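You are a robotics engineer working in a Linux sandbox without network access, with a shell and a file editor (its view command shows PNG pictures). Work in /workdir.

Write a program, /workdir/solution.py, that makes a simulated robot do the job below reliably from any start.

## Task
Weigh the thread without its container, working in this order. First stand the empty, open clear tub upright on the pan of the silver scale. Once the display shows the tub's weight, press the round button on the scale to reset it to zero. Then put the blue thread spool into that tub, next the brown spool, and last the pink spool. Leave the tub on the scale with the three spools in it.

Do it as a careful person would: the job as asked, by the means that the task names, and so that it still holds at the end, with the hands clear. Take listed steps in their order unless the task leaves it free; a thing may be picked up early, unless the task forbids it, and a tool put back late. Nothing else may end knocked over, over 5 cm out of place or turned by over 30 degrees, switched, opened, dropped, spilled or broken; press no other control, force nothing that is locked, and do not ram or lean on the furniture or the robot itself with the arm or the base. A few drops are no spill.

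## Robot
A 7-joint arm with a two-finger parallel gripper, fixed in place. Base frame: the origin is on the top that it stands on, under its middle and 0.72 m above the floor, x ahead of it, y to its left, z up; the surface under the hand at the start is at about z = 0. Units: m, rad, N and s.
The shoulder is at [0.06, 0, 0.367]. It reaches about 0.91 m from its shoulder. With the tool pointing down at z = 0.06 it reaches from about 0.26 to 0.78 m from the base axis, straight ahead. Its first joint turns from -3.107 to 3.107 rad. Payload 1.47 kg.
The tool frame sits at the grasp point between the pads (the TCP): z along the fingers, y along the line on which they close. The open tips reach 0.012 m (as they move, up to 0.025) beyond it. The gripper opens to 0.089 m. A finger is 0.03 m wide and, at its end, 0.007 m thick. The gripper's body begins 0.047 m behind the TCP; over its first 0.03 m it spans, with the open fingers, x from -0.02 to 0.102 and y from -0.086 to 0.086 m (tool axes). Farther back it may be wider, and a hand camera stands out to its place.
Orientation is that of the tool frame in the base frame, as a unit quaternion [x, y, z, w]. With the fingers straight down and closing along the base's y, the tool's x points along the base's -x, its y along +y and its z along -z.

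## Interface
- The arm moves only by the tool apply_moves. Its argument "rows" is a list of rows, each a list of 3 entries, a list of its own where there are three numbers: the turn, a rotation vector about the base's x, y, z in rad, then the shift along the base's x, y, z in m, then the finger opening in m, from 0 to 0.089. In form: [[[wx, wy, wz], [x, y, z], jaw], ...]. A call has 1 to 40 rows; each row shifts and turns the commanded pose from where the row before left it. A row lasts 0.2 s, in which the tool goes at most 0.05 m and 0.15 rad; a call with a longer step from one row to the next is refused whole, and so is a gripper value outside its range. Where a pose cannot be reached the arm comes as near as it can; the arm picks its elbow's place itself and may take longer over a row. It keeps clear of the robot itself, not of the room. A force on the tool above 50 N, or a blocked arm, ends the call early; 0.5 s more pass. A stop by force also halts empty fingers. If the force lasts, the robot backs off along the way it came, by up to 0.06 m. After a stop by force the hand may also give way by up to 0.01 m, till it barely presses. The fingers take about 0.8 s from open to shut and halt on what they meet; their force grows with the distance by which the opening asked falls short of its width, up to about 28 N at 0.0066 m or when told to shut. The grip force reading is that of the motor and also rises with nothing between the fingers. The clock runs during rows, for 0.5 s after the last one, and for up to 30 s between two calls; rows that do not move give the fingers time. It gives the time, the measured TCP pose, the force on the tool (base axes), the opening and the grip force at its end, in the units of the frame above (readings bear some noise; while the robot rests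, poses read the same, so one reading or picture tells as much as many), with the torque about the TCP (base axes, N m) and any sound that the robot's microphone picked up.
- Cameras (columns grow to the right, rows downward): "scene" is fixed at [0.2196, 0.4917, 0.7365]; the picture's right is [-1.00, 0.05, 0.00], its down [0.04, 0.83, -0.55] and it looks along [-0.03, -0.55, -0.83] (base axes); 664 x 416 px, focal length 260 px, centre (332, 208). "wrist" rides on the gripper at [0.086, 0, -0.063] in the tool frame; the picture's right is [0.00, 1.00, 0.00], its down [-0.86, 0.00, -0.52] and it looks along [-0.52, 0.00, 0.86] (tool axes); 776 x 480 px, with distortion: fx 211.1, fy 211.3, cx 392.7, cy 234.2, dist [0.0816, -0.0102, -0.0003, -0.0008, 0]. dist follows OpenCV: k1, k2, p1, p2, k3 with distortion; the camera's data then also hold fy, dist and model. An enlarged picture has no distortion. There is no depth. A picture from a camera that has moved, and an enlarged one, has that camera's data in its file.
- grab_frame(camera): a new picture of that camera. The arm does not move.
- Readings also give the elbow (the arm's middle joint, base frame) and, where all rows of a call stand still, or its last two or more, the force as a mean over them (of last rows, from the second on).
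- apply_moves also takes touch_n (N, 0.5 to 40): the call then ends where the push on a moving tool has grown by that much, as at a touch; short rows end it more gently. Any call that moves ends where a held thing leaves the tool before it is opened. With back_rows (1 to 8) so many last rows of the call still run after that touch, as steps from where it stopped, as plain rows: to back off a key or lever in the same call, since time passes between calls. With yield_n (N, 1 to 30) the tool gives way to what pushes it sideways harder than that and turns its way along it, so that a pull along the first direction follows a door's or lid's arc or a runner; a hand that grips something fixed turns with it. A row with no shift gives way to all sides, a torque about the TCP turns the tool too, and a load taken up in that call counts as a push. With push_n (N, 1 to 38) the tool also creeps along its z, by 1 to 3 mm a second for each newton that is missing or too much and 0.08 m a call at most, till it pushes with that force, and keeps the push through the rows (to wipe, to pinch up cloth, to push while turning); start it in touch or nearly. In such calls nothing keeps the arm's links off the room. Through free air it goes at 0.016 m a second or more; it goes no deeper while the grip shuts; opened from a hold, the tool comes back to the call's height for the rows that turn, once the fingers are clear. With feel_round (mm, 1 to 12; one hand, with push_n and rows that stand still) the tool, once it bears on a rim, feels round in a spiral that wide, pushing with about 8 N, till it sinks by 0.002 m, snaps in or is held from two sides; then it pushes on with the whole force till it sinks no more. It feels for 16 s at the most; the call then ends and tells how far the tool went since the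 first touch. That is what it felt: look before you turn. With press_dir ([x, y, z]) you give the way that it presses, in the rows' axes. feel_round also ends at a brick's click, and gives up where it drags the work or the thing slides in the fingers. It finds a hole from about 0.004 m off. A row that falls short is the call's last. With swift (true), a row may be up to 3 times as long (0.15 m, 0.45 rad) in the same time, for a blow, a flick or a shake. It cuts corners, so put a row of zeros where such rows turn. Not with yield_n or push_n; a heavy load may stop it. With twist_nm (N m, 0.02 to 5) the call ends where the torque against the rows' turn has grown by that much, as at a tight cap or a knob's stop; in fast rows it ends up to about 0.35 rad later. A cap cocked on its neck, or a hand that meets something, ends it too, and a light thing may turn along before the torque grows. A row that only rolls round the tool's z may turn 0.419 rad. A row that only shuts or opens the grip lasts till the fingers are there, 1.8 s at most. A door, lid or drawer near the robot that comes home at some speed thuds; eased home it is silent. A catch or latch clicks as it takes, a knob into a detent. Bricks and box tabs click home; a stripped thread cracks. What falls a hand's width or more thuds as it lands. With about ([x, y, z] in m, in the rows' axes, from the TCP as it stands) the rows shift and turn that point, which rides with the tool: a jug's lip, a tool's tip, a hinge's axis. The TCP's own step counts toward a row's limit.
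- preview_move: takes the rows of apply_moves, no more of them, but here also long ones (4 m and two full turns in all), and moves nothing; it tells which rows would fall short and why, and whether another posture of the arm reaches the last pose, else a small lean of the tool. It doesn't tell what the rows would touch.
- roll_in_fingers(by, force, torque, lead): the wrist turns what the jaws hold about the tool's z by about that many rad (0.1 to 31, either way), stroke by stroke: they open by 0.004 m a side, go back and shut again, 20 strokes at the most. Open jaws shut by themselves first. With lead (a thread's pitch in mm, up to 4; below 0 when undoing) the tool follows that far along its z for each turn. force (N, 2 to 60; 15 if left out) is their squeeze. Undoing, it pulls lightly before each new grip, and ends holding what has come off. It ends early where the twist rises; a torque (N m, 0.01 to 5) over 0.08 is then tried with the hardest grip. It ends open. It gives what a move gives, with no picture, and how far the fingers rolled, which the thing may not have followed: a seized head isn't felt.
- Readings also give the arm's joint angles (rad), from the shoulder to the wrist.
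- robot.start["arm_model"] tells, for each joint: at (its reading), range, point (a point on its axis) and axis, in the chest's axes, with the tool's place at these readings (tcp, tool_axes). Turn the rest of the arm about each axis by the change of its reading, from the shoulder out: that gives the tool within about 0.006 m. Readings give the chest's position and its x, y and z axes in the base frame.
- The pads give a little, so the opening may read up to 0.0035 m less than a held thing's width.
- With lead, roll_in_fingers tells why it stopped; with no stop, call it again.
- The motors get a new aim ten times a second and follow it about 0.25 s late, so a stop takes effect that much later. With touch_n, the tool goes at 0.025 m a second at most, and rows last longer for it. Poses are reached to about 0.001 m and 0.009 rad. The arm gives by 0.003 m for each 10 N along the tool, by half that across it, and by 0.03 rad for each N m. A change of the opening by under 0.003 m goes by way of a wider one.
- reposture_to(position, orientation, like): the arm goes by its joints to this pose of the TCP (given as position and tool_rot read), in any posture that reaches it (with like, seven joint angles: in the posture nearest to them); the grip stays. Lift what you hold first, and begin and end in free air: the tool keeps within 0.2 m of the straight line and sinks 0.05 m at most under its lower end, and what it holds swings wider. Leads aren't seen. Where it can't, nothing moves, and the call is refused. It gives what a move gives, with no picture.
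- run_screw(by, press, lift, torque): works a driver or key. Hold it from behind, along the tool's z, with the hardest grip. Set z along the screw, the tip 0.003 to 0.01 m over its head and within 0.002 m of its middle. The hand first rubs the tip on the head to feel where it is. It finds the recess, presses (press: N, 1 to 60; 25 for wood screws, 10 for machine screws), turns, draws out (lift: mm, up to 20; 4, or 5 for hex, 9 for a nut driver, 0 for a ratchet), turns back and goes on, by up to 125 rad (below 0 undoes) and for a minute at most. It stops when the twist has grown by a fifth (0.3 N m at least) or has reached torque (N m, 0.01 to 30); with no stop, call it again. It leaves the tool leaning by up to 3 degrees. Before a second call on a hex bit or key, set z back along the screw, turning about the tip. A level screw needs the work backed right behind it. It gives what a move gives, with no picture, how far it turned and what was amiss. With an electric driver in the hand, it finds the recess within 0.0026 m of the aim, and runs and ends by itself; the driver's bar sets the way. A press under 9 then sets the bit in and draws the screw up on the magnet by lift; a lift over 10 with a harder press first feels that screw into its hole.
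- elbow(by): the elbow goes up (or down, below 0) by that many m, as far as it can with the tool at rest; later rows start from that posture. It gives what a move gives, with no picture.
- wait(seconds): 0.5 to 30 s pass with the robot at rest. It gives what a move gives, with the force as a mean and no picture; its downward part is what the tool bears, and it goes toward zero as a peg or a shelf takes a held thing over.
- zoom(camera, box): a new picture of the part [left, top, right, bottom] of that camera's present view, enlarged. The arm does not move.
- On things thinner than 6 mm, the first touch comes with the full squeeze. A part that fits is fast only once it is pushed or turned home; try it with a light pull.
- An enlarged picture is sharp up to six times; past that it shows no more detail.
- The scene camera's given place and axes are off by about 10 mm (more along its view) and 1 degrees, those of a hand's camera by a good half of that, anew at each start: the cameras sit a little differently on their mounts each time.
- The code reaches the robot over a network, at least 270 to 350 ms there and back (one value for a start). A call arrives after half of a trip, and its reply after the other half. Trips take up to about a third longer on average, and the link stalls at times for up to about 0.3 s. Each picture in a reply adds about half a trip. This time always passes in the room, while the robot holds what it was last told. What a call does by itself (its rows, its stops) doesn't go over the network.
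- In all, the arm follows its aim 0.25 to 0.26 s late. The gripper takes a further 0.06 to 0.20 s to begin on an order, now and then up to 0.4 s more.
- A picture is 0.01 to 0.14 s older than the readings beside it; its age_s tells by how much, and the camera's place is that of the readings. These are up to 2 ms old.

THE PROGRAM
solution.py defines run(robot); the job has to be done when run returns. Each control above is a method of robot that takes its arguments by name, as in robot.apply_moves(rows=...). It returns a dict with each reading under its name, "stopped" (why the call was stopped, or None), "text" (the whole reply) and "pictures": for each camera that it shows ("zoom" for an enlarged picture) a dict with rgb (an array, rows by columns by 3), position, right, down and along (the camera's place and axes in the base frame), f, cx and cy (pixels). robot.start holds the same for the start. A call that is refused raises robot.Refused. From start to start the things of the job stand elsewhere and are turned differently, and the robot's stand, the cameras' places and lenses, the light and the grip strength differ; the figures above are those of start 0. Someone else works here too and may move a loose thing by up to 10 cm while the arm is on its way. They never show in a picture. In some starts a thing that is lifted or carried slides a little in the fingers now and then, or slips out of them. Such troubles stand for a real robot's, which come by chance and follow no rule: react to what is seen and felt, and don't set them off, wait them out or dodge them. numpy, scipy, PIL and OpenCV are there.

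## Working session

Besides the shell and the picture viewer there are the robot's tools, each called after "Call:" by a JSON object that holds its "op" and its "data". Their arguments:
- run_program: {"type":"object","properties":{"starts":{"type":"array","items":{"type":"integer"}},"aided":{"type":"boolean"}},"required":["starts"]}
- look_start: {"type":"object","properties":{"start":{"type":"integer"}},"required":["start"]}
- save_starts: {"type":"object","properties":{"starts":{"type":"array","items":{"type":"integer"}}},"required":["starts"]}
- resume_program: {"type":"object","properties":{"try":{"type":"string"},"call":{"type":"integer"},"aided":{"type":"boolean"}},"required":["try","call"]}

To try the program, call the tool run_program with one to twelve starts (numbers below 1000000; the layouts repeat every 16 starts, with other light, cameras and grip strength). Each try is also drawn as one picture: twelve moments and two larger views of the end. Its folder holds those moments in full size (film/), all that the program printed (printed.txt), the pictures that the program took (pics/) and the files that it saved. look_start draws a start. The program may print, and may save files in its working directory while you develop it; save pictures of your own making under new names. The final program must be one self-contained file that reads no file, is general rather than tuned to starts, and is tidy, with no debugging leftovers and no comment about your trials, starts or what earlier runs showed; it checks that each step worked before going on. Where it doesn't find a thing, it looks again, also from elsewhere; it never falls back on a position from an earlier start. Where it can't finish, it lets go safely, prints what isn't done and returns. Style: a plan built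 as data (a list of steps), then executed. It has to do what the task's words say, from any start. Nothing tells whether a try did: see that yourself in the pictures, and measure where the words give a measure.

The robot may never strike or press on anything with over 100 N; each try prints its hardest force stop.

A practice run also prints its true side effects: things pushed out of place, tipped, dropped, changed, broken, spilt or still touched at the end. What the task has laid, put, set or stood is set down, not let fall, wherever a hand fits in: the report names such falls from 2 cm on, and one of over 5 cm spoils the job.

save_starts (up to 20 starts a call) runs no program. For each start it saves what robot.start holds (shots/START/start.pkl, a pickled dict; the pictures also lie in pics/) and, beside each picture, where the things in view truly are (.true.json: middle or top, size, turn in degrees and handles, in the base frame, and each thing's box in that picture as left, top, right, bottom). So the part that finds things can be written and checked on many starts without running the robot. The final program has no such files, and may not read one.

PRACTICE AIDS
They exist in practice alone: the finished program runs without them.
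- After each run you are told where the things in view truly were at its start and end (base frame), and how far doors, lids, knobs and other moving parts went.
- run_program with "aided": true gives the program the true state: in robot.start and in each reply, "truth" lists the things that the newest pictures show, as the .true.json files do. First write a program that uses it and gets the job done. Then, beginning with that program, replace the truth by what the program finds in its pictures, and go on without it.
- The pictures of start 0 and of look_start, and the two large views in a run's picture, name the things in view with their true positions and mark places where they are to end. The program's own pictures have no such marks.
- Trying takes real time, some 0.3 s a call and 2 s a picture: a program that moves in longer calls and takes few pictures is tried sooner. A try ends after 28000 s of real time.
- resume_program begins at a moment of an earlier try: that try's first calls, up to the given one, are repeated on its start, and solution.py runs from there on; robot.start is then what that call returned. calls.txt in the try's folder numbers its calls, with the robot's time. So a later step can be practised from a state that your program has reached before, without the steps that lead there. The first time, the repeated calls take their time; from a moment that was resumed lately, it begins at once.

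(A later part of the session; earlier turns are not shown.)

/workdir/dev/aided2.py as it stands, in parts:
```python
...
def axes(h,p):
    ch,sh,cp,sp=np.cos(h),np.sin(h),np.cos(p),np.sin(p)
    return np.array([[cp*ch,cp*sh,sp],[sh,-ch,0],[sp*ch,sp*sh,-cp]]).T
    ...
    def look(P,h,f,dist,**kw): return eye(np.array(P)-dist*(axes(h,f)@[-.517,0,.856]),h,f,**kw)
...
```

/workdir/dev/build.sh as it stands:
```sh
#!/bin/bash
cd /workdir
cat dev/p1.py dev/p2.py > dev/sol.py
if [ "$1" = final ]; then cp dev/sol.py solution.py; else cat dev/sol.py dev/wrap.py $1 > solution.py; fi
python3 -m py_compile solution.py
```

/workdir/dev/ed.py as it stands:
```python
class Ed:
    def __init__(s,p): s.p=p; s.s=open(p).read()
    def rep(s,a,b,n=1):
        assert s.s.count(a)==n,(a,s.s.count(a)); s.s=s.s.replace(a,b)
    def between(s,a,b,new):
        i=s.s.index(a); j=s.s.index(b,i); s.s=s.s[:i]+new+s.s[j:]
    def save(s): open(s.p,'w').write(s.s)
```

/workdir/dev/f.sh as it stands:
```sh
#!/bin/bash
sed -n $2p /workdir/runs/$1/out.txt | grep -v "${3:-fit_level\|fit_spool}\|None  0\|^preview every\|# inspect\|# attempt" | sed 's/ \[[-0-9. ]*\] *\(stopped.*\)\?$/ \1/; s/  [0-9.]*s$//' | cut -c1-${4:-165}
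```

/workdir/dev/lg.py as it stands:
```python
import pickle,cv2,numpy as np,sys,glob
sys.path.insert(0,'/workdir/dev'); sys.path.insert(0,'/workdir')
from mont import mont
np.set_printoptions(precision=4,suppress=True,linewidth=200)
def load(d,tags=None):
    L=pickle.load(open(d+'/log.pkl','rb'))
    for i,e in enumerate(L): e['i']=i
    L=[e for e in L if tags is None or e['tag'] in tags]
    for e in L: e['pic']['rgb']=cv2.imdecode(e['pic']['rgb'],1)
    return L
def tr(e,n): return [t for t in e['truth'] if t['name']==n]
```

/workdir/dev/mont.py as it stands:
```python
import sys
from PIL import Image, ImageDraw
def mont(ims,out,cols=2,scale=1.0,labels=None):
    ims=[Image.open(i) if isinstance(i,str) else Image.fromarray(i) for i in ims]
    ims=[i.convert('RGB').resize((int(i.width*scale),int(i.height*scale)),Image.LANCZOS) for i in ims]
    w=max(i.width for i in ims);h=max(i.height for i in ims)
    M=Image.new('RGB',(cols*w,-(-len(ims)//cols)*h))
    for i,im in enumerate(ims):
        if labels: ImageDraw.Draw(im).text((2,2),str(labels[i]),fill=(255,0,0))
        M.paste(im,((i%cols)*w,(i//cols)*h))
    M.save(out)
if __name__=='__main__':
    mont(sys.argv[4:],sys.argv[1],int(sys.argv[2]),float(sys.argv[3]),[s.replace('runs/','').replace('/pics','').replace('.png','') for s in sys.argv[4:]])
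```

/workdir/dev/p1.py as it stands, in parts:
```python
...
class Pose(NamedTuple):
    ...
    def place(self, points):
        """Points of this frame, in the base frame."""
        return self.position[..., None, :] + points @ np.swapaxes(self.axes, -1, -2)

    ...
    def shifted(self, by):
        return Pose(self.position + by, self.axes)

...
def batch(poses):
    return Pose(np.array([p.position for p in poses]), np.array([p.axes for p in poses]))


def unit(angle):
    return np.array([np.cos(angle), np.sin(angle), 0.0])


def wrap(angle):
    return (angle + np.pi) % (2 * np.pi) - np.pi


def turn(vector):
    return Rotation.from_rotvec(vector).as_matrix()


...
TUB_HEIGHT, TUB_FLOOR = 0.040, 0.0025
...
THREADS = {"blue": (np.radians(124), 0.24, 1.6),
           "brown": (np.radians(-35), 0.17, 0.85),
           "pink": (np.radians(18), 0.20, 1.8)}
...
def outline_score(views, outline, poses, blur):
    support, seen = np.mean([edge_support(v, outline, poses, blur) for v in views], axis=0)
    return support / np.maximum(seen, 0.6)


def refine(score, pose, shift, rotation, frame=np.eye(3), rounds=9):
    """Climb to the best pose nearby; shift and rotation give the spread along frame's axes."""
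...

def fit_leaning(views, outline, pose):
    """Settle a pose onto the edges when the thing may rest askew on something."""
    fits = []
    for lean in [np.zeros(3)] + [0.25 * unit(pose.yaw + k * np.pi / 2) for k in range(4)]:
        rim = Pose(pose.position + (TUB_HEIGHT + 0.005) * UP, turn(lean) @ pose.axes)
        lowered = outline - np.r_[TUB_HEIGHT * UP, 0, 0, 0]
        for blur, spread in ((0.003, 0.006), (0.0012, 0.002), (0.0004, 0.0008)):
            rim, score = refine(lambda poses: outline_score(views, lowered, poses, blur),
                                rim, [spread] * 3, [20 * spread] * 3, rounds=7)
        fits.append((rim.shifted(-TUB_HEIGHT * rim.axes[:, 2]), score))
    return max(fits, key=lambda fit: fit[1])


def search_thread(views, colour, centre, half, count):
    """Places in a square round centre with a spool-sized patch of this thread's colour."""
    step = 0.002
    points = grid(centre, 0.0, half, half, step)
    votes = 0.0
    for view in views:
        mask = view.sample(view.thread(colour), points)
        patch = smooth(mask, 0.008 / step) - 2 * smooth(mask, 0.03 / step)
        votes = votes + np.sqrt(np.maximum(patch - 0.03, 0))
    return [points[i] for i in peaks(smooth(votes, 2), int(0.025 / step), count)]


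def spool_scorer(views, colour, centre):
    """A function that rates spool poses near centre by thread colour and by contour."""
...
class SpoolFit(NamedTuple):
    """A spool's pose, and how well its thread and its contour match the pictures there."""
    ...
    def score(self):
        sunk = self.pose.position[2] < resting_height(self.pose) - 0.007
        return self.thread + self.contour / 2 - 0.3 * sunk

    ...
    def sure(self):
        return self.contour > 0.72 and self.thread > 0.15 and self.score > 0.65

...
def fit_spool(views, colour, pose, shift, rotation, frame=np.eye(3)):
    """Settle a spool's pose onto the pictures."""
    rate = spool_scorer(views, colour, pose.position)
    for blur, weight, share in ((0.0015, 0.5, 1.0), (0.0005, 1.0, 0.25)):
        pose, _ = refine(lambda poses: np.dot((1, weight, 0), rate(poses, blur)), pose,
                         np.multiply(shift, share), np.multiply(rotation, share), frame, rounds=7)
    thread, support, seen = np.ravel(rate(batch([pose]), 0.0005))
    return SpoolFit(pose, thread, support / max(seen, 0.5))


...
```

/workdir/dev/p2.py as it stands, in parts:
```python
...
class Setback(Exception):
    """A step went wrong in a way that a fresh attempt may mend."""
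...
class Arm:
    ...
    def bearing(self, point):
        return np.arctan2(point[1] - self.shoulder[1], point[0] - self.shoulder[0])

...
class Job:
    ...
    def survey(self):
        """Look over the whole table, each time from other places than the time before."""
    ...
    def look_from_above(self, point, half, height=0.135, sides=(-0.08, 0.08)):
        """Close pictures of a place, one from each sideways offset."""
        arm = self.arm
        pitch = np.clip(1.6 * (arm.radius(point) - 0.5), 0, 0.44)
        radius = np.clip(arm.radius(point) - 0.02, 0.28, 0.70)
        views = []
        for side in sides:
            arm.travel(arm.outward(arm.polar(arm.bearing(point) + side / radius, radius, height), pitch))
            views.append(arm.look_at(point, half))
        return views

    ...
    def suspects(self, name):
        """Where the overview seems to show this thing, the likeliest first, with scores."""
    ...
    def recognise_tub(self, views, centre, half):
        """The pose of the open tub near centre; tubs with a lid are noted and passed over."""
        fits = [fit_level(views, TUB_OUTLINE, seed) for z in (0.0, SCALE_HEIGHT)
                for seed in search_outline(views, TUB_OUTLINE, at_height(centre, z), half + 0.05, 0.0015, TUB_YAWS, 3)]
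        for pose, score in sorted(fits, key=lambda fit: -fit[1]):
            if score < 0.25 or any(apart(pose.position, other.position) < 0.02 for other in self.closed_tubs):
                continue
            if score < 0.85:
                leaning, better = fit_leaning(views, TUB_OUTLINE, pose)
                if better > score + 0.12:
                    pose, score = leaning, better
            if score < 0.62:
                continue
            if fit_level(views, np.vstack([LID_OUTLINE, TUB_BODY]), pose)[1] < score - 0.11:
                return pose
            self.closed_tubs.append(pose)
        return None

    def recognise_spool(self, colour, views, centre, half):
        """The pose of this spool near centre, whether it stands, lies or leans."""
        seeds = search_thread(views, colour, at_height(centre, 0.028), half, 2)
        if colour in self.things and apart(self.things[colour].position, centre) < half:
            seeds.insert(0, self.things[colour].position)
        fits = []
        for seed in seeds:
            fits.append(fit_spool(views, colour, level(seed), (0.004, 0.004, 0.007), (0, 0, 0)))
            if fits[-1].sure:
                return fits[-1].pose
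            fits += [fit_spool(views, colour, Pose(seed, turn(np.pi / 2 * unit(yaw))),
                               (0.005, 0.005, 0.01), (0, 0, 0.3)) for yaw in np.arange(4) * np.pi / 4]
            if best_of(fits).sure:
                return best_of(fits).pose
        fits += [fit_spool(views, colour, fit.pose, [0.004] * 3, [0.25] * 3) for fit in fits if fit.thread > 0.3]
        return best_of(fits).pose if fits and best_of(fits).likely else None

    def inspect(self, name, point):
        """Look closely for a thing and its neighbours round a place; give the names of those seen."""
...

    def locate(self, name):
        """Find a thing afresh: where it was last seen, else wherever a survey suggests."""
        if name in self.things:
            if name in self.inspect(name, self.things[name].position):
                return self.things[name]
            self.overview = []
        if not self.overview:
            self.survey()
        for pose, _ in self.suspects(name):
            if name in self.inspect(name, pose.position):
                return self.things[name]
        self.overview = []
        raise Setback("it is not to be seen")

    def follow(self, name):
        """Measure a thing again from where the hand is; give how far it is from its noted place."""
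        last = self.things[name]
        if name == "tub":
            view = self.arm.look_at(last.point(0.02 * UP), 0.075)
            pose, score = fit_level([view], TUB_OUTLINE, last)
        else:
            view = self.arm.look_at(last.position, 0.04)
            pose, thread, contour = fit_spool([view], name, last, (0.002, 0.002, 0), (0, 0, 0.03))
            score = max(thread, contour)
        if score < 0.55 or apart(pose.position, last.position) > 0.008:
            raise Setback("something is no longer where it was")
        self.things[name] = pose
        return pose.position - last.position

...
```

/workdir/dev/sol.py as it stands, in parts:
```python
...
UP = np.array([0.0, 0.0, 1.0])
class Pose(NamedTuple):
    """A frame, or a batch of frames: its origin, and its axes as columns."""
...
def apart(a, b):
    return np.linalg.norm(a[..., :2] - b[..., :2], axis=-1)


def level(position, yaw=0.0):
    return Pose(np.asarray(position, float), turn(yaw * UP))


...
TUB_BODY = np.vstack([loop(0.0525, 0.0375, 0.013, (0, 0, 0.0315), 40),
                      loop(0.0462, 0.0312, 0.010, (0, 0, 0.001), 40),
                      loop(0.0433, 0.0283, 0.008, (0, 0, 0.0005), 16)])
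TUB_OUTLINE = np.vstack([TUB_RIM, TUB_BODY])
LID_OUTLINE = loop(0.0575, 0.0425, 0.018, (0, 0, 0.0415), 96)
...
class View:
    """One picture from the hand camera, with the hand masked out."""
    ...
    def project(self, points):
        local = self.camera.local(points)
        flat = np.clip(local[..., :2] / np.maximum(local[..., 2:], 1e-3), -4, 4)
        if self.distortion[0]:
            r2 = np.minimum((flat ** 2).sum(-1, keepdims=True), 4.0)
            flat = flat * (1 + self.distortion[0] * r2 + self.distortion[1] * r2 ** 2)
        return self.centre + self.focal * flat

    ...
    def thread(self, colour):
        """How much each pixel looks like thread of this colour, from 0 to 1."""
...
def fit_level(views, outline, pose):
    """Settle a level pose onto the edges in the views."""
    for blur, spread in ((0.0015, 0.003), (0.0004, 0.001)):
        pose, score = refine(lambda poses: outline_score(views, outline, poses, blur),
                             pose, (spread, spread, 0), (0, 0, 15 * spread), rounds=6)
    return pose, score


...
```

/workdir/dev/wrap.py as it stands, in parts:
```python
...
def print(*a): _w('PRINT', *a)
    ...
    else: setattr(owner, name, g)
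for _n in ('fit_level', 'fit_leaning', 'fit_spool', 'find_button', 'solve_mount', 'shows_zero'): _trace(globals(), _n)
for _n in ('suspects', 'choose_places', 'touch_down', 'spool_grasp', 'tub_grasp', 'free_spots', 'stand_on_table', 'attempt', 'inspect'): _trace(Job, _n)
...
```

Call:
{"op": "run_program", "data": {"starts": [16,23,24,25,26], "aided": true}}

```text
start 16: the program ran to its end; ended at 278 s after 149 calls; force stops 0; side effects: none; picture: runs/007_start16/film.png
truly, at the start (base frame, m): sorting tub middle [0.436, 0.106, 0.02], turned -54.0 degrees; scale pan top [0.333, 0.387, 0.018], turned 48.0 degrees; scale tare button middle [0.447, 0.358, 0.019], slid to -0.0 (shut 0.0, open 0.002); thread spool middle [0.61, 0.337, 0.022], turned 3.0 degrees; thread spool middle [0.62, 0.437, 0.022], turned 94.0 degrees; thread spool middle [0.494, 0.018, 0.022], turned 63.0 degrees; shirt button tub lid middle [0.255, 0.226, 0.039], turned 53.0 degrees; scale middle [0.347, 0.375, 0.009], turned 48.0 degrees; shirt button tub middle [0.255, 0.226, 0.02], turned 53.0 degrees; sorting tub lid middle [0.205, 0.113, 0.004], turned 129.0 degrees; yellow lid middle [0.495, 0.566, 0.004], turned 49.0 degrees
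truly, at the end (base frame, m): sorting tub middle [0.337, 0.388, 0.038], turned -36.0 degrees; scale pan top [0.333, 0.387, 0.018], turned 48.0 degrees; scale tare button middle [0.447, 0.358, 0.019], slid to -0.0 (shut 0.0, open 0.002); thread spool middle [0.32, 0.363, 0.042], turned 27.0 degrees; thread spool middle [0.337, 0.389, 0.042], turned 119.0 degrees; thread spool middle [0.355, 0.412, 0.042], turned 118.0 degrees; scale middle [0.347, 0.375, 0.009], turned 48.0 degrees; shirt button tub lid middle [0.255, 0.226, 0.039], turned 53.0 degrees; 11 mm shirt button middle [0.276, 0.225, 0.004], turned 94.0 degrees; shirt button tub middle [0.255, 0.226, 0.02], turned 53.0 degrees; 11 mm shirt button middle [0.263, 0.237, 0.004], turned 94.0 degrees; 11 mm shirt button middle [0.253, 0.248, 0.004], turned 135.0 degrees; 11 mm shirt button middle [0.265, 0.214, 0.004], turned 127.0 degrees; 11 mm shirt button middle [0.256, 0.225, 0.004], turned 111.0 degrees; 11 mm shirt button middle [0.242, 0.238, 0.004], turned 103.0 degrees; 11 mm shirt button middle [0.258, 0.204, 0.004], turned 49.0 degrees
truly, parts that move: scale tare button slides from 0 (shut) to 2 (open) mm: -0 at the start, -0 to 1.4 on the way, -0 at the end

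start 23: the program ran to its end; ended at 537 s after 269 calls; force stops 0; side effects: none; picture: runs/007_start23/film.png
truly, at the start (base frame, m): sorting tub middle [0.309, 0.084, 0.02], turned -55.0 degrees; scale pan top [0.709, 0.338, 0.018], turned 3.0 degrees; scale tare button middle [0.769, 0.237, 0.019], slid to -0.0 (shut 0.0, open 0.002); thread spool middle [0.82, 0.134, 0.022], turned -73.0 degrees; thread spool middle [0.896, 0.076, 0.022], turned -166.0 degrees; thread spool middle [0.634, 0.037, 0.022], turned 57.0 degrees
truly, at the end (base frame, m): sorting tub middle [0.701, 0.334, 0.038], turned -62.0 degrees; scale pan top [0.709, 0.338, 0.018], turned 3.0 degrees; scale tare button middle [0.769, 0.237, 0.019], slid to -0.0 (shut 0.0, open 0.002); thread spool middle [0.673, 0.32, 0.042], turned -55.0 degrees; thread spool middle [0.698, 0.334, 0.042], turned -144.0 degrees; thread spool middle [0.727, 0.347, 0.042], turned 87.0 degrees; scale middle [0.71, 0.32, 0.009], turned 3.0 degrees; shirt button tub lid middle [0.54, 0.28, 0.039], turned 8.0 degrees; 11 mm shirt button middle [0.554, 0.264, 0.004], turned 49.0 degrees; shirt button tub middle [0.54, 0.28, 0.02], turned 8.0 degrees; 11 mm shirt button middle [0.553, 0.281, 0.004], turned 49.0 degrees; 11 mm shirt button middle [0.554, 0.297, 0.004], turned 90.0 degrees; 11 mm shirt button middle [0.539, 0.264, 0.004], turned 82.0 degrees; 11 mm shirt button middle [0.541, 0.278, 0.004], turned 66.0 degrees; 11 mm shirt button middle [0.539, 0.298, 0.004], turned 58.0 degrees; 11 mm shirt button middle [0.526, 0.262, 0.004], turned 4.0 degrees
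truly, parts that move: scale tare button slides from 0 (shut) to 2 (open) mm: -0 at the start, -0 to 1.4 on the way, -0 at the end

start 24: the program ran to its end; ended at 272 s after 141 calls; force stops 0; side effects: none; picture: runs/007_start24/film.png
truly, at the start (base frame, m): sorting tub middle [0.28, -0.107, 0.02], turned -135.0 degrees; scale pan top [0.333, 0.316, 0.018], turned 48.0 degrees; scale tare button middle [0.447, 0.287, 0.019], slid to -0.0 (shut 0.0, open 0.002); thread spool middle [0.543, 0.263, 0.022], turned 108.0 degrees; thread spool middle [0.602, 0.285, 0.022], turned 22.0 degrees; thread spool middle [0.46, 0.12, 0.022], turned -153.0 degrees; shirt button tub lid middle [0.255, 0.156, 0.039], turned 53.0 degrees; shirt button tub middle [0.255, 0.156, 0.02], turned 53.0 degrees; 11 mm shirt button middle [0.276, 0.154, 0.004], turned 94.0 degrees; scale middle [0.346, 0.304, 0.009], turned 48.0 degrees; 11 mm shirt button middle [0.265, 0.144, 0.004], turned 127.0 degrees; 11 mm shirt button middle [0.263, 0.166, 0.004], turned 94.0 degrees; 11 mm shirt button middle [0.256, 0.155, 0.004], turned 111.0 degrees; 11 mm shirt button middle [0.258, 0.133, 0.004], turned 49.0 degrees; 11 mm shirt button middle [0.253, 0.177, 0.004], turned 135.0 degrees; 11 mm shirt button middle [0.244, 0.147, 0.004], turned 45.0 degrees
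truly, at the end (base frame, m): sorting tub middle [0.335, 0.313, 0.038], turned -41.0 degrees; scale pan top [0.333, 0.316, 0.018], turned 48.0 degrees; scale tare button middle [0.447, 0.287, 0.019], slid to -0.0 (shut 0.0, open 0.002); thread spool middle [0.316, 0.288, 0.042], turned 129.0 degrees; thread spool middle [0.336, 0.312, 0.042], turned 43.0 degrees; thread spool middle [0.356, 0.333, 0.042], turned -121.0 degrees; scale middle [0.346, 0.304, 0.009], turned 48.0 degrees; shirt button tub lid middle [0.255, 0.156, 0.039], turned 53.0 degrees; 11 mm shirt button middle [0.276, 0.154, 0.004], turned 94.0 degrees; shirt button tub middle [0.255, 0.156, 0.02], turned 53.0 degrees; 11 mm shirt button middle [0.263, 0.166, 0.004], turned 94.0 degrees; 11 mm shirt button middle [0.253, 0.177, 0.004], turned 135.0 degrees; 11 mm shirt button middle [0.265, 0.144, 0.004], turned 127.0 degrees; 11 mm shirt button middle [0.256, 0.155, 0.004], turned 111.0 degrees; 11 mm shirt button middle [0.242, 0.168, 0.004], turned 103.0 degrees; 11 mm shirt button middle [0.258, 0.133, 0.004], turned 49.0 degrees
truly, parts that move: scale tare button slides from 0 (shut) to 2 (open) mm: -0 at the start, -0 to 1.1 on the way, -0 at the end

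start 25: the program ran to its end; ended at 349 s after 184 calls; force stops 0; side effects: none; picture: runs/007_start25/film.png
truly, at the start (base frame, m): sorting tub middle [0.491, -0.12, 0.02], turned -56.0 degrees; scale pan top [0.333, 0.316, 0.018], turned 48.0 degrees; scale tare button middle [0.447, 0.287, 0.019], slid to -0.0 (shut 0.0, open 0.002); thread spool middle [0.598, 0.293, 0.022], turned 168.0 degrees; thread spool middle [0.651, 0.418, 0.022], turned -59.0 degrees; thread spool middle [0.53, 0.165, 0.022], turned 2.0 degrees; sorting tub lid middle [0.205, 0.042, 0.004], turned 129.0 degrees; shirt button tub lid middle [0.255, 0.156, 0.039], turned 53.0 degrees; 11 mm shirt button middle [0.258, 0.133, 0.004], turned 49.0 degrees; 11 mm shirt button middle [0.265, 0.144, 0.004], turned 127.0 degrees; 11 mm shirt button middle [0.276, 0.154, 0.004], turned 94.0 degrees; shirt button tub middle [0.255, 0.156, 0.02], turned 53.0 degrees; 11 mm shirt button middle [0.256, 0.155, 0.004], turned 111.0 degrees; 11 mm shirt button middle [0.263, 0.166, 0.004], turned 94.0 degrees
truly, at the end (base frame, m): sorting tub middle [0.334, 0.316, 0.038], turned -42.0 degrees; scale pan top [0.333, 0.316, 0.018], turned 48.0 degrees; scale tare button middle [0.447, 0.287, 0.019], slid to -0.0 (shut 0.0, open 0.002); thread spool middle [0.313, 0.293, 0.042], turned -177.0 degrees; thread spool middle [0.331, 0.316, 0.042], turned -42.0 degrees; thread spool middle [0.352, 0.339, 0.042], turned 31.0 degrees; scale middle [0.347, 0.304, 0.009], turned 48.0 degrees; shirt button tub lid middle [0.255, 0.156, 0.039], turned 53.0 degrees; 11 mm shirt button middle [0.276, 0.154, 0.004], turned 94.0 degrees; shirt button tub middle [0.255,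 0.156, 0.02], turned 53.0 degrees; 11 mm shirt button middle [0.263, 0.166, 0.004], turned 94.0 degrees; 11 mm shirt button middle [0.253, 0.177, 0.004], turned 135.0 degrees; 11 mm shirt button middle [0.265, 0.144, 0.004], turned 127.0 degrees; 11 mm shirt button middle [0.256, 0.155, 0.004], turned 111.0 degrees; 11 mm shirt button middle [0.242, 0.167, 0.004], turned 103.0 degrees; 11 mm shirt button middle [0.258, 0.133, 0.004], turned 49.0 degrees
truly, parts that move: scale tare button slides from 0 (shut) to 2 (open) mm: -0 at the start, -0 to 1.4 on the way, -0 at the end; third right notions cabinet drawer slides from 0 (shut) to 125 (open) mm: 0 at the start, 0 to 0 on the way, 0 at the end; bottom right notions cabinet drawer slides from 0 (shut) to 125 (open) mm: 0 at the start, 0 to 0 on the way, 0 at the end; third third notions cabinet drawer slides from 0 (shut) to 125 (open) mm: 0 at the start, 0 to 0 on the way, 0 at the end

start 26: the program ran to its end; ended at 262 s after 141 calls; force stops 0; side effects: none; picture: runs/007_start26/film.png
truly, at the start (base frame, m): sorting tub middle [0.605, -0.065, 0.02], turned -48.0 degrees; scale pan top [0.333, 0.245, 0.018], turned 48.0 degrees; scale tare button middle [0.447, 0.217, 0.019], slid to -0.0 (shut 0.0, open 0.002); thread spool middle [0.549, 0.187, 0.022], turned 128.0 degrees; thread spool middle [0.658, 0.279, 0.022], turned -126.0 degrees; thread spool middle [0.458, 0.032, 0.022], turned -113.0 degrees; scale middle [0.347, 0.233, 0.009], turned 48.0 degrees; yellow lid middle [0.495, 0.424, 0.004], turned 49.0 degrees; shirt button tub lid middle [0.255, 0.085, 0.039], turned 53.0 degrees; shirt button tub middle [0.255, 0.085, 0.02], turned 53.0 degrees;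 top third notions cabinet drawer middle [0.197, 0.593, 0.248], slid to 0.0 (shut 0.0, open 0.125); top second notions cabinet drawer middle [0.129, 0.524, 0.248], slid to 0.0 (shut 0.0, open 0.125); second third notions cabinet drawer middle [0.197, 0.593, 0.175], slid to 0.0 (shut 0.0, open 0.125); second second notions cabinet drawer middle [0.129, 0.524, 0.175], slid to 0.0 (shut 0.0, open 0.125); top right notions cabinet drawer middle [0.266, 0.661, 0.248], slid to 0.0 (shut 0.0, open 0.125); second right notions cabinet drawer middle [0.266, 0.661, 0.175], slid to 0.0 (shut 0.0, open 0.125)
truly, at the end (base frame, m): sorting tub middle [0.334, 0.244, 0.038], turned -49.0 degrees; scale pan top [0.333, 0.245, 0.018], turned 48.0 degrees; scale tare button middle [0.447, 0.217, 0.019], slid to -0.0 (shut 0.0, open 0.002); thread spool middle [0.311, 0.222, 0.042], turned 148.0 degrees; thread spool middle [0.333, 0.242, 0.042], turned -110.0 degrees; thread spool middle [0.357, 0.261, 0.042], turned -77.0 degrees; scale middle [0.347, 0.233, 0.009], turned 48.0 degrees; shirt button tub lid middle [0.255, 0.085, 0.039], turned 53.0 degrees; 11 mm shirt button middle [0.276, 0.083, 0.004], turned 94.0 degrees; shirt button tub middle [0.255, 0.085, 0.02], turned 53.0 degrees; 11 mm shirt button middle [0.263, 0.095, 0.004], turned 94.0 degrees; 11 mm shirt button middle [0.253, 0.107, 0.004], turned 135.0 degrees; 11 mm shirt button middle [0.265, 0.073, 0.004], turned 127.0 degrees; 11 mm shirt button middle [0.256, 0.084, 0.004], turned 111.0 degrees; 11 mm shirt button middle [0.242, 0.097, 0.004], turned 103.0 degrees; 11 mm shirt button middle [0.258, 0.062, 0.004], turned 49.0 degrees
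truly, parts that move: scale tare button slides from 0 (shut) to 2 (open) mm: -0 at the start, -0 to 1.5 on the way, -0 at the end; top third notions cabinet drawer slides from 0 (shut) to 125 (open) mm: 0 at the start, 0 to 0 on the way, 0 at the end; top second notions cabinet drawer slides from 0 (shut) to 125 (open) mm: 0 at the start, 0 to 0 on the way, 0 at the end; second third notions cabinet drawer slides from 0 (shut) to 125 (open) mm: 0 at the start, 0 to 0 on the way, 0 at the end; second second notions cabinet drawer slides from 0 (shut) to 125 (open) mm: 0 at the start, 0 to 0 on the way, 0 at the end; top right notions cabinet drawer slides from 0 (shut) to 125 (open) mm: 0 at the start, 0 to 0 on the way, 0 at the end; second right notions cabinet drawer slides from 0 (shut) to 125 (open) mm: 0 at the start, 0 to 0 on the way, 0 at the end
```

```bash
cd /workdir && grep -n "PRINT" runs/007_start*/out.txt | sed 's/runs.00._//; s/out.txt://' | cut -c1-200
```

```text
start16/74:PRINT stand the tub on the pan: something is no longer where it was
start23/88:PRINT stand the tub on the pan: something is no longer where it was
start23/111:PRINT stand the tub on the pan: the hand met something on its way down
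start23/138:PRINT stand the tub on the pan: the hand met something on its way down
start23/165:PRINT stand the tub on the pan: the hand met something on its way down
start23/192:PRINT stand the tub on the pan: the hand met something on its way down
start23/454:PRINT put the pink spool into the tub: something is no longer where it was
start25/208:PRINT put the brown spool into the tub: it is not to be seen
start25/234:PRINT put the brown spool into the tub: something is no longer where it was
```

```bash
cd /workdir && dev/f.sh 007_start23 36,140 'fit_level\|fit_spool\|0.1[23][0-9]*\] \[' 150; echo; dev/f.sh 007_start25 140,236 'fit_level\|apply\|t90>) ->' 150
```

```text
 # suspects (blue) -> ((<[0.8203 0.135  0.0215] y0 t0>, 1.174), (<[0.989  0.3193 0.0943] y0 t0>, 0.462), (<[0.1663 0.4883 0.0205] y0 t0>, 0.414), (<[0
 # suspects (brown) -> ((<[0.8966 0.0772 0.0214] y0 t0>, 1.024))
 # suspects (pink) -> ((<[0.6345 0.0379 0.0218] y0 t0>, 1.200))
 # suspects (tub) -> ((<[0.5409 0.2817 0.    ] y98 t0>, 0.821), (<[0.3089 0.0857 0.    ] y36 t0>, 0.780), (<[0.5375 0.2678 0.018 ] y97 t0>, 0.598), (<
 # fit_leaning ((V11, V12), arr(192, 6), <[0.657  0.3165 0.    ] y93 t0>) -> (<[ 0.6571  0.3    -0.0168] y92 t9>, 0.562)
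 # fit_leaning ((V11, V12), arr(192, 6), <[0.6495 0.3038 0.018 ] y93 t0>) -> (<[0.6538 0.3195 0.0031] y94 t6>, 0.422)
 # fit_leaning ((V11, V12), arr(192, 6), <[0.4517 0.2568 0.    ] y-1 t0>) -> (<[ 0.4301  0.2428 -0.0278] y-6 t2>, 0.659)
 # recognise_tub ((V11, V12), [0.5409 0.2817 0.    ], 0.150) -> <[ 0.4301  0.2428 -0.0278] y-6 t2> ERR [121.5 158.2 -27.9] tilt 0 3.1s
 # tub_grasp () -> <[0.431  0.2414 0.0161] y-7 t2>
apply 68.9 12  [0.4306, 0.2408, 0.0669] [-6.  1.  2.] 0.0889 0.1 
 # follow (tub) -> [-0.0004 -0.0052  0.    ] ERR [121.1 153.  -27.9] tilt 0 0.1s
apply 70.8 3  [0.4306, 0.2363, 0.0668] [-6.  2.  2.] 0.0889 0.0 
apply 75.5 19 2.5 [0.4316, 0.2362, 0.0153] [-6.  2.  1.] 0.0889 0.1 
 ! follow something is no longer where it was
PRINT stand the tub on the pan: something is no longer where it was
 # fit_leaning ((V15, V16), arr(192, 6), <[0.5568 0.2682 0.    ] y8 t0>) -> (<[ 0.5565  0.2673 -0.0017] y8 t2>, 0.525)
 # fit_leaning ((V15, V16), arr(192, 6), <[0.3101 0.0847 0.    ] y35 t0>) -> (<[ 0.3092  0.0832 -0.0045] y36 t2>, 0.413)
 # fit_leaning ((V15, V16), arr(192, 6), <[0.4327 0.2513 0.    ] y173 t0>) -> (<[ 0.4258  0.2358 -0.0357] y174 t6>, 0.790)
 # recognise_tub ((V15, V16), [ 0.4297  0.2376 -0.0278], 0.150) -> <[ 0.4258  0.2358 -0.0357] y174 t6> ERR [117.5 153.9 -35.8] tilt 0 3.0s
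 # tub_grasp () -> <[0.4273 0.2405 0.0081] y-6 t7>
apply 91.4 13  [0.4264, 0.2393, 0.0709] [-6.  2. -6.] 0.0889 0.0 
 # follow (tub) -> [ 0.001  -0.0005  0.    ] ERR [118.5 153.4 -35.8] tilt 0 0.1s
apply 93.5 3  [0.4276, 0.2406, 0.0709] [-6.  2. -6.] 0.0889 0.1 
apply 98.3 23 2.5 [0.4277, 0.2411, 0.0179] [-6.  2. -6.] 0.0889 0.2 stopped in row 20: the force on the tool changed b 
PRINT stand the tub on the pan: the hand met something on its way down
apply 102.6 6  [0.4274, 0.241, 0.2482] [-6.  2. -6.] 0.0889 0.0 
apply 105.2 7  [0.5182, 0.1421, 0.3424] [-6.  2. -6.] 0.0889 0.1 
repos 106.9 0  [0.5184, 0.1409, 0.3402] [17. -0.  0.] 0.0889 0.1 
 # fit_leaning ((V18, V19), arr(192, 6), <[0.5568 0.2678 0.    ] y8 t0>) -> (<[ 0.5564  0.267  -0.0016] y7 t3>, 0.481)
 # fit_leaning ((V18, V19), arr(192, 6), <[0.31   0.0853 0.    ] y34 t0>) -> (<[ 0.308   0.0826 -0.0054] y36 t2>, 0.360)
 # fit_leaning ((V18, V19), arr(192, 6), <[0.4319 0.2506 0.    ] y173 t0>) -> (<[ 0.4243  0.2337 -0.0319] y174 t10>, 0.786)
 # recognise_tub ((V18, V19), [ 0.4268  0.2353 -0.0357], 0.150) -> <[ 0.4243  0.2337 -0.0319] y174 t10> ERR [115.4 153.  -32.2] tilt 0 2.8s
 # tub_grasp () -> <[0.4244 0.241  0.0115] y-6 t10>
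apply 119.2 13  [0.4237, 0.2409, 0.0766] [ -6.   4. -10.] 0.0889 0.1 
 # follow (tub) -> [ 0.0002 -0.0007  0.    ] ERR [115.6 152.3 -32.2] tilt 0 0.1s
apply 121.4 3  [0.4247, 0.2408, 0.0767] [-6.  4. -9.] 0.0889 0.1 
apply 126.3 24 2.5 [0.424, 0.24, 0.0211] [-6.  4. -9.] 0.0889 0.1 stopped in row 20: the force on the tool changed b 
PRINT stand the tub on the pan: the hand met something on its way down
apply 130.6 6  [0.4275, 0.2403, 0.251] [-6.  4. -9.] 0.0889 0.0 

 # follow (tub) -> [ 0.0001 -0.0006  0.    ] ERR [-0.6  0.8 -0. ] tilt 0 0.1s
 # fit_spool ((V25), blue, <[0.3833 0.2695 0.1009] y17 t0>) -> (<[0.3821 0.2691 0.0965] y17 t0>, 0.781, 1.043)
 # fit_spool ((V25), blue, <[0.3833 0.2695 0.1009] y17 t0>) -> (<[0.3823 0.2695 0.0975] y17 t2>, 0.789, 1.153)
 # fit_spool ((V25), blue, <[0.3833 0.2695 0.1009] y13 t29>) -> (<[0.3824 0.2695 0.0975] y17 t2>, 0.789, 1.153)
 # fit_spool ((V25), blue, <[0.3833 0.2695 0.1009] y14 t29>) -> (<[0.3787 0.2652 0.0893] y17 t2>, 0.763, 0.776)
 # measure_in_hand () -> None <[-0.0006 -0.0007  0.0272] y31 t1>ERR [-0.9  0.1 -2.5] tilt 0 0.2s
 # choose_places () -> ([0. 0. 0.], [0. 0. 0.], [-0.0315  0.      0.    ])
 # touch_down (<[0.3134 0.2935 0.0692] y48 t0>) -> -0.003
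 # recognise_tub ((V26, V27), [0.3334 0.3168 0.018 ], 0.150) -> <[0.3335 0.3175 0.018 ] y48 t0> ERR [-0.5  1.5 -0. ] tilt 0 0.8s
 # fit_spool ((V26, V27), blue, <[0.3126 0.2931 0.039 ] y0 t0>) -> (<[0.3131 0.2938 0.041 ] y0 t0>, 0.778, 1.299)
 # recognise_spool (blue, (V26, V27), [0.3334 0.3168 0.018 ]) -> <[0.3131 0.2938 0.041 ] y0 t0> ERR [ 0.1  0.8 -1. ] tilt 0 0.1s
 # fit_spool ((V28, V29), brown, <[0.6503 0.4194 0.0205] y0 t0>) -> (<[0.6509 0.419  0.0205] y0 t0>, 0.129, 1.123)
 # fit_spool ((V28, V29), brown, <[0.6583 0.4074 0.028 ] y0 t0>) -> (<[0.6509 0.419  0.0204] y0 t0>, 0.115, 1.123)
 # fit_spool ((V30, V31, V32, V33, V34), brown, <[0.652  0.408  0.0215] y0 t0>) -> (<[0.6504 0.4187 0.0203] y0 t0>, 0.526, 0.936)
 # fit_spool ((V30, V31, V32, V33, V34), brown, <[ 0.532  -0.176   0.0215] y0 t0>) -> (<[ 0.5266 -0.1551  0.0036] y0 t0>, 0.082, 0.219)
 # fit_spool ((V30, V31, V32, V33, V34), brown, <[ 0.06   -0.102   0.0215] y0 t0>) -> (<[ 0.0496 -0.0776  0.0098] y0 t0>, 0.147, 0.063)
 # fit_spool ((V30, V31, V32, V33, V34), brown, <[-0.114  -0.252   0.0215] y0 t0>) -> (<[-0.1321 -0.2342  0.0211] y0 t0>, 0.115, 0.031)
 # fit_spool ((V30, V31, V32, V33, V34), brown, <[ 0.628  -0.066   0.0215] y0 t0>) -> (<[ 0.622  -0.0596  0.0287] y0 t0>, 0.011, 0.165)
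 # suspects (brown) -> ((<[0.6504 0.4187 0.0203] y0 t0>, 0.994))
 # fit_spool ((V36, V37), brown, <[0.6503 0.4194 0.0205] y0 t0>) -> (<[0.6509 0.419  0.0209] y0 t0>, 0.117, 1.118)
 # fit_spool ((V36, V37), brown, <[0.6564 0.4067 0.028 ] y0 t0>) -> (<[0.6508 0.419  0.0209] y0 t0>, 0.109, 1.118)
 # recognise_spool (brown, (V36, V37), [0.6504 0.4187 0.0203]) -> None
PRINT put the brown spool into the tub: it is not to be seen
 # recognise_tub ((V38, V39), [0.3335 0.3175 0.018 ], 0.150) -> <[0.3337 0.3174 0.018 ] y48 t0> ERR [-0.3  1.4  0. ] tilt 0 0.8s
 # fit_spool ((V38, V39), blue, <[0.3131 0.2938 0.041 ] y0 t0>) -> (<[0.3133 0.2937 0.041 ] y0 t0>, 0.763, 1.255)
 # recognise_spool (blue, (V38, V39), [0.3335 0.3175 0.018 ]) -> <[0.3133 0.2937 0.041 ] y0 t0> ERR [ 0.3  0.7 -1. ] tilt 0 0.1s
 # fit_spool ((V40, V41), brown, <[0.6503 0.4194 0.0205] y0 t0>) -> (<[0.6508 0.419  0.0204] y0 t0>, 0.190, 1.080)
 # recognise_spool (brown, (V40, V41), [0.6503 0.4194 0.0205]) -> <[0.6508 0.419  0.0204] y0 t0> ERR [-0.2  1.  -1.6] tilt 0 0.2s
 # spool_grasp (brown) -> (<[0.6507 0.4189 0.0427] y35 t3>, 0.052)
 # fit_spool ((V42), brown, <[0.6508 0.419  0.0204] y0 t0>) -> (<[0.6408 0.4173 0.0204] y3 t0>, 0.000, 0.074)
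 ! follow something is no longer where it was
PRINT put the brown spool into the tub: something is no longer where it was
```

```bash
cd /workdir && cat > dev/t9.py <<'E'
from lg import *
import sol; from sol import *
def mk(e): return View(e['pic'],Pose(*e['pose']),e['gap'],e['mount'])
ims=[]
for d,ix,c in [('007_start25',(28,29),(0.651,0.418,0.022)),('006_start18',(34,35),(0.656,0.324,0.022))]:
    L=load('runs/'+d)
    for i in ix:
        v=mk(L[i]); x,y=v.project(np.array(c)).astype(int); w=np.s_[y-50:y+50,x-50:x+50]
        print(v.camera.position-c, np.median(v.rgb[v.valid>0],0))
        ims.append(v.rgb[w]); ims.append((np.dstack([v.thread('brown')[w]]*3)*255).astype(np.uint8))
        p=v.rgb[w].reshape(-1,3).astype(float); k=np.argsort(-(p[:,0]+8)/(p[:,2]+8))[:150]; print(p[k].mean(0))
mont(ims,'/tmp/a.png',4,3)
E
python3 dev/t9.py
```

```text
[ 0.0757 -0.0532  0.2176] [126. 130. 119.]
[70.3  60.16 46.04]
[-0.0269  0.0918  0.2153] [139. 145. 141.]
[47.4133 44.78   36.9533]
[ 0.0754 -0.0543  0.1997] [110. 110.  99.]
[56.32   44.3533 33.2067]
[-0.0084  0.0985  0.2011] [119. 129. 116.]
[38.9733 33.8    25.6533]
```

View /tmp/a.png

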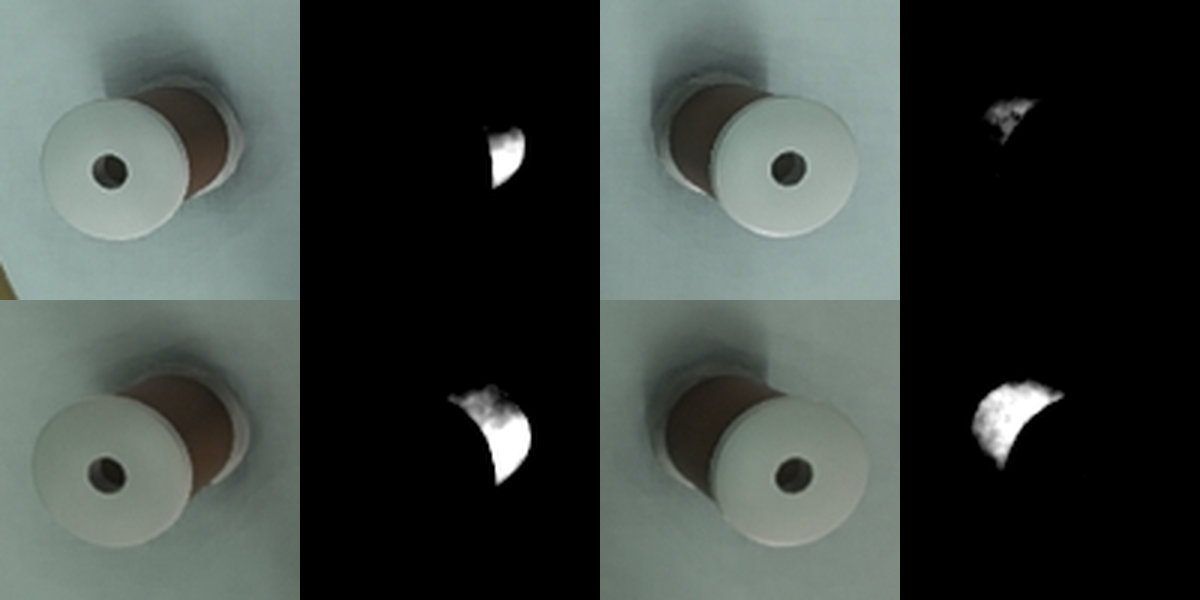

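```bash
cd /workdir && cat > dev/t10.py <<'E'
from lg import *
import sol; from sol import *
from multiprocessing import Pool
def mk(e): return View(e['pic'],Pose(*e['pose']),e['gap'],e['mount'])
def job(d):
    L=load(d); o={'sorting tub':[],'shirt button tub':[]}
    I=[e for e in L if 'inspect' in e['tag']][:30]
    for a,b in zip(I[::2],I[1::2]):
        V=[mk(a),mk(b)]; mid=(a['pose'][0]+b['pose'][0])/2
        for n in o:
          for t in tr(b,n):
            c=np.array(t['centre'])
            if apart(c,mid)>0.22: continue
            p,s=fit_level(V,TUB_OUTLINE,level(c-0.02*UP,np.radians(t['yaw']+90)))
            l=fit_level(V,np.vstack([LID_OUTLINE,TUB_BODY]),p)[1]
            o[n].append(f'{apart(c,mid):.2f}:{s:.2f}/{l-s:+.2f}')
    return d[5:]+' OPEN '+' '.join(o['sorting tub'][:7])+'\n     CLOSED '+' '.join(o['shirt button tub'][:7])
if __name__=='__main__':
    print('\n'.join(Pool(2).map(job,sys.argv[1:])))
E
OMP_NUM_THREADS=1 python3 dev/t10.py runs/007* runs/006_start{17,18,19,20,21,22}
```

```text
007_start16 OPEN 0.03:0.96/-0.33 0.04:1.04/-0.37 0.03:1.09/-0.29 0.03:1.05/-0.24 0.03:0.99/-0.29 0.03:0.96/-0.30 0.03:0.96/-0.31
     CLOSED 0.20:0.90/+0.08 0.20:0.91/+0.10 0.15:0.89/+0.12 0.15:0.75/+0.05 0.15:0.75/+0.06 0.15:0.77/+0.05 0.15:0.76/+0.04
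007_start23 OPEN 0.17:0.40/-0.02 0.17:0.35/-0.01 0.16:0.42/-0.02 0.17:0.40/-0.02 0.16:0.41/-0.02 0.00:1.03/-0.24 0.03:1.05/-0.31
     CLOSED 0.02:0.89/+0.16 0.14:0.55/+0.04 0.15:0.48/+0.02 0.15:0.43/+0.06 0.15:0.52/+0.03 0.15:0.50/+0.06 0.03:0.90/+0.13
007_start24 OPEN 0.02:0.98/-0.24 0.03:1.06/-0.28 0.20:0.77/-0.11 0.03:1.01/-0.26 0.03:0.97/-0.29 0.03:0.94/-0.30 0.03:0.94/-0.30
     CLOSED 0.19:0.45/+0.07
007_start25 OPEN 0.03:1.06/-0.42 0.03:1.18/-0.37 0.03:1.13/-0.33 0.03:1.11/-0.36 0.03:1.10/-0.34 0.03:1.07/-0.34 0.03:1.03/-0.35
     CLOSED 0.15:0.54/+0.03 0.15:0.57/+0.04
007_start26 OPEN 0.03:1.04/-0.43 0.03:1.04/-0.27 0.20:0.63/-0.08 0.03:1.00/-0.25 0.03:0.95/-0.27 0.03:0.90/-0.25 0.03:0.89/-0.24
     CLOSED 0.18:0.52/-0.01
006_start17 OPEN 0.03:1.03/-0.26 0.03:1.03/-0.26 0.03:0.99/-0.24 0.03:0.95/-0.26 0.03:0.95/-0.27 0.03:0.90/-0.25 0.03:0.90/-0.28
     CLOSED 0.15:0.65/+0.07 0.18:0.91/-0.05 0.18:0.93/+0.02 0.14:0.90/+0.14
006_start18 OPEN 0.03:1.11/-0.41 0.03:1.08/-0.30 0.10:1.20/-0.26 0.03:1.07/-0.31 0.11:1.10/-0.39 0.03:1.04/-0.31 0.03:0.97/-0.27
     CLOSED 0.15:0.62/+0.04 0.15:0.94/+0.17 0.14:0.96/+0.15 0.14:0.96/+0.18
006_start19 OPEN 0.01:1.02/-0.36 0.03:1.06/-0.27 0.21:0.50/-0.06 0.03:0.98/-0.19 0.03:0.94/-0.19 0.03:0.92/-0.22 0.03:0.88/-0.22
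     CLOSED 
006_start20 OPEN 0.03:1.05/-0.42 0.03:1.07/-0.25 0.03:1.08/-0.25 0.03:1.03/-0.25 0.03:1.00/-0.27 0.03:0.95/-0.25 0.03:0.96/-0.24
     CLOSED 0.22:0.32/+0.04
006_start21 OPEN 0.03:0.99/-0.36 0.08:0.99/-0.36 0.03:1.12/-0.33 0.21:0.42/-0.00 0.03:1.06/-0.27 0.03:1.00/-0.26 0.03:0.96/-0.28
     CLOSED 0.15:0.82/+0.01
006_start22 OPEN 0.03:1.01/-0.41 0.03:1.05/-0.24 0.21:0.52/-0.01 0.03:1.01/-0.22 0.05:0.97/-0.29 0.03:0.97/-0.28 0.03:0.96/-0.28
     CLOSED 
```

```bash
cd /workdir && PYTHONPATH=dev python3 - <<'E'
from ed import Ed
e=Ed('dev/p1.py')
e.between("def fit_leaning","def search_thread",'''def fit_leaning_tub(views, pose):
    """Settle the tub's pose onto the edges when it may rest askew on something."""
    outline = TUB_OUTLINE - np.r_[TUB_HEIGHT * UP, 0, 0, 0]

    def rate(rims):
        sunk = np.maximum(-0.002 - rims.place(outline[:, :3])[..., 2].min(-1), 0)
        return outline_score(views, outline, rims, blur) - 40 * sunk

    fits = []
    for lean in [np.zeros(3)] + [0.25 * unit(pose.yaw + k * np.pi / 2) for k in range(4)]:
        rim = Pose(pose.position + (TUB_HEIGHT + 0.005) * UP, turn(lean) @ pose.axes)
        for blur, spread in ((0.003, 0.006), (0.0012, 0.002), (0.0004, 0.0008)):
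            rim, score = refine(rate, rim, [spread] * 3, [20 * spread] * 3, rounds=7)
        fits.append((rim.shifted(-TUB_HEIGHT * rim.axes[:, 2]), score))
    return max(fits, key=lambda fit: fit[1])


''')
e.rep('''    return SpoolFit(pose, thread, support / max(seen, 0.5))''','''    rival = max(spool_scorer(views, other, pose.position)(batch([pose]), 0.0005)[0][0]
                for other in THREADS if other != colour)
    return SpoolFit(pose, thread - rival, support / max(seen, 0.5))''')
e.rep("self.contour > 0.72 and self.thread > 0.15 and self.score > 0.65","self.contour > 0.72 and self.thread > 0.06 and self.score > 0.6")
e.rep("self.thread + self.contour / 2 - 0.3 * sunk","self.thread + self.contour / 2 - 0.4 * sunk")
e.save()
e=Ed('dev/p2.py')
e.rep("arm.bearing(point) + side / radius, radius","arm.bearing(point) + side / min(radius, 0.42), radius")
e.between("        for pose, score in sorted(fits, key=lambda fit: -fit[1]):\n            if score < 0.25","    def recognise_spool",'''        passed = []
        for pose, score in sorted(fits, key=lambda fit: -fit[1]):
            if score < 0.25 or any(apart(pose.position, place) < 0.04 for place in passed):
                continue
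            if score < 0.85:
                leaning, better = fit_leaning_tub(views, pose)
                if better > score + 0.12:
                    pose, score = leaning, better
            if score < 0.7:
                continue
            lid = fit_level(views, np.vstack([LID_OUTLINE, TUB_BODY]), pose)[1] - score
            self.closed_tubs = [tub for tub in self.closed_tubs if apart(tub.position, pose.position) > 0.04]
            if lid < -0.12:
                return pose
            self.closed_tubs.append(pose)
            passed.append(pose.position)
        return None

''')
e.between("    def locate","    def follow",'''    def sees(self, name, point):
        """Whether a thing is round this place; one seen well off the middle gets a second look."""
        if name not in self.inspect(name, point):
            return False
        found = self.things[name].position
        return apart(found, point) < 0.06 or name in self.inspect(name, found)

    def locate(self, name):
        """Find a thing afresh: where it was last seen, else wherever a survey suggests."""
        if name in self.things:
            if self.sees(name, self.things[name].position):
                return
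            self.overview = []
        if not self.overview:
            self.survey()
        if not any(self.sees(name, pose.position) for pose, _ in self.suspects(name)):
            self.overview = []
            raise Setback("it is not to be seen")

''')
e.save()
e=Ed('dev/wrap.py'); e.rep("'fit_leaning'","'fit_leaning_tub'"); e.rep("'solve_mount', ",""); e.save()
E
dev/build.sh; cat > dev/pr.sh <<'E'
#!/bin/bash
grep -n "PRINT" /workdir/runs/$1_start*/out.txt /dev/null | sed 's/.workdir.runs...._//; s/out.txt://' | cut -c1-200; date
E
chmod +x dev/pr.sh
```

```text
(no output)
```

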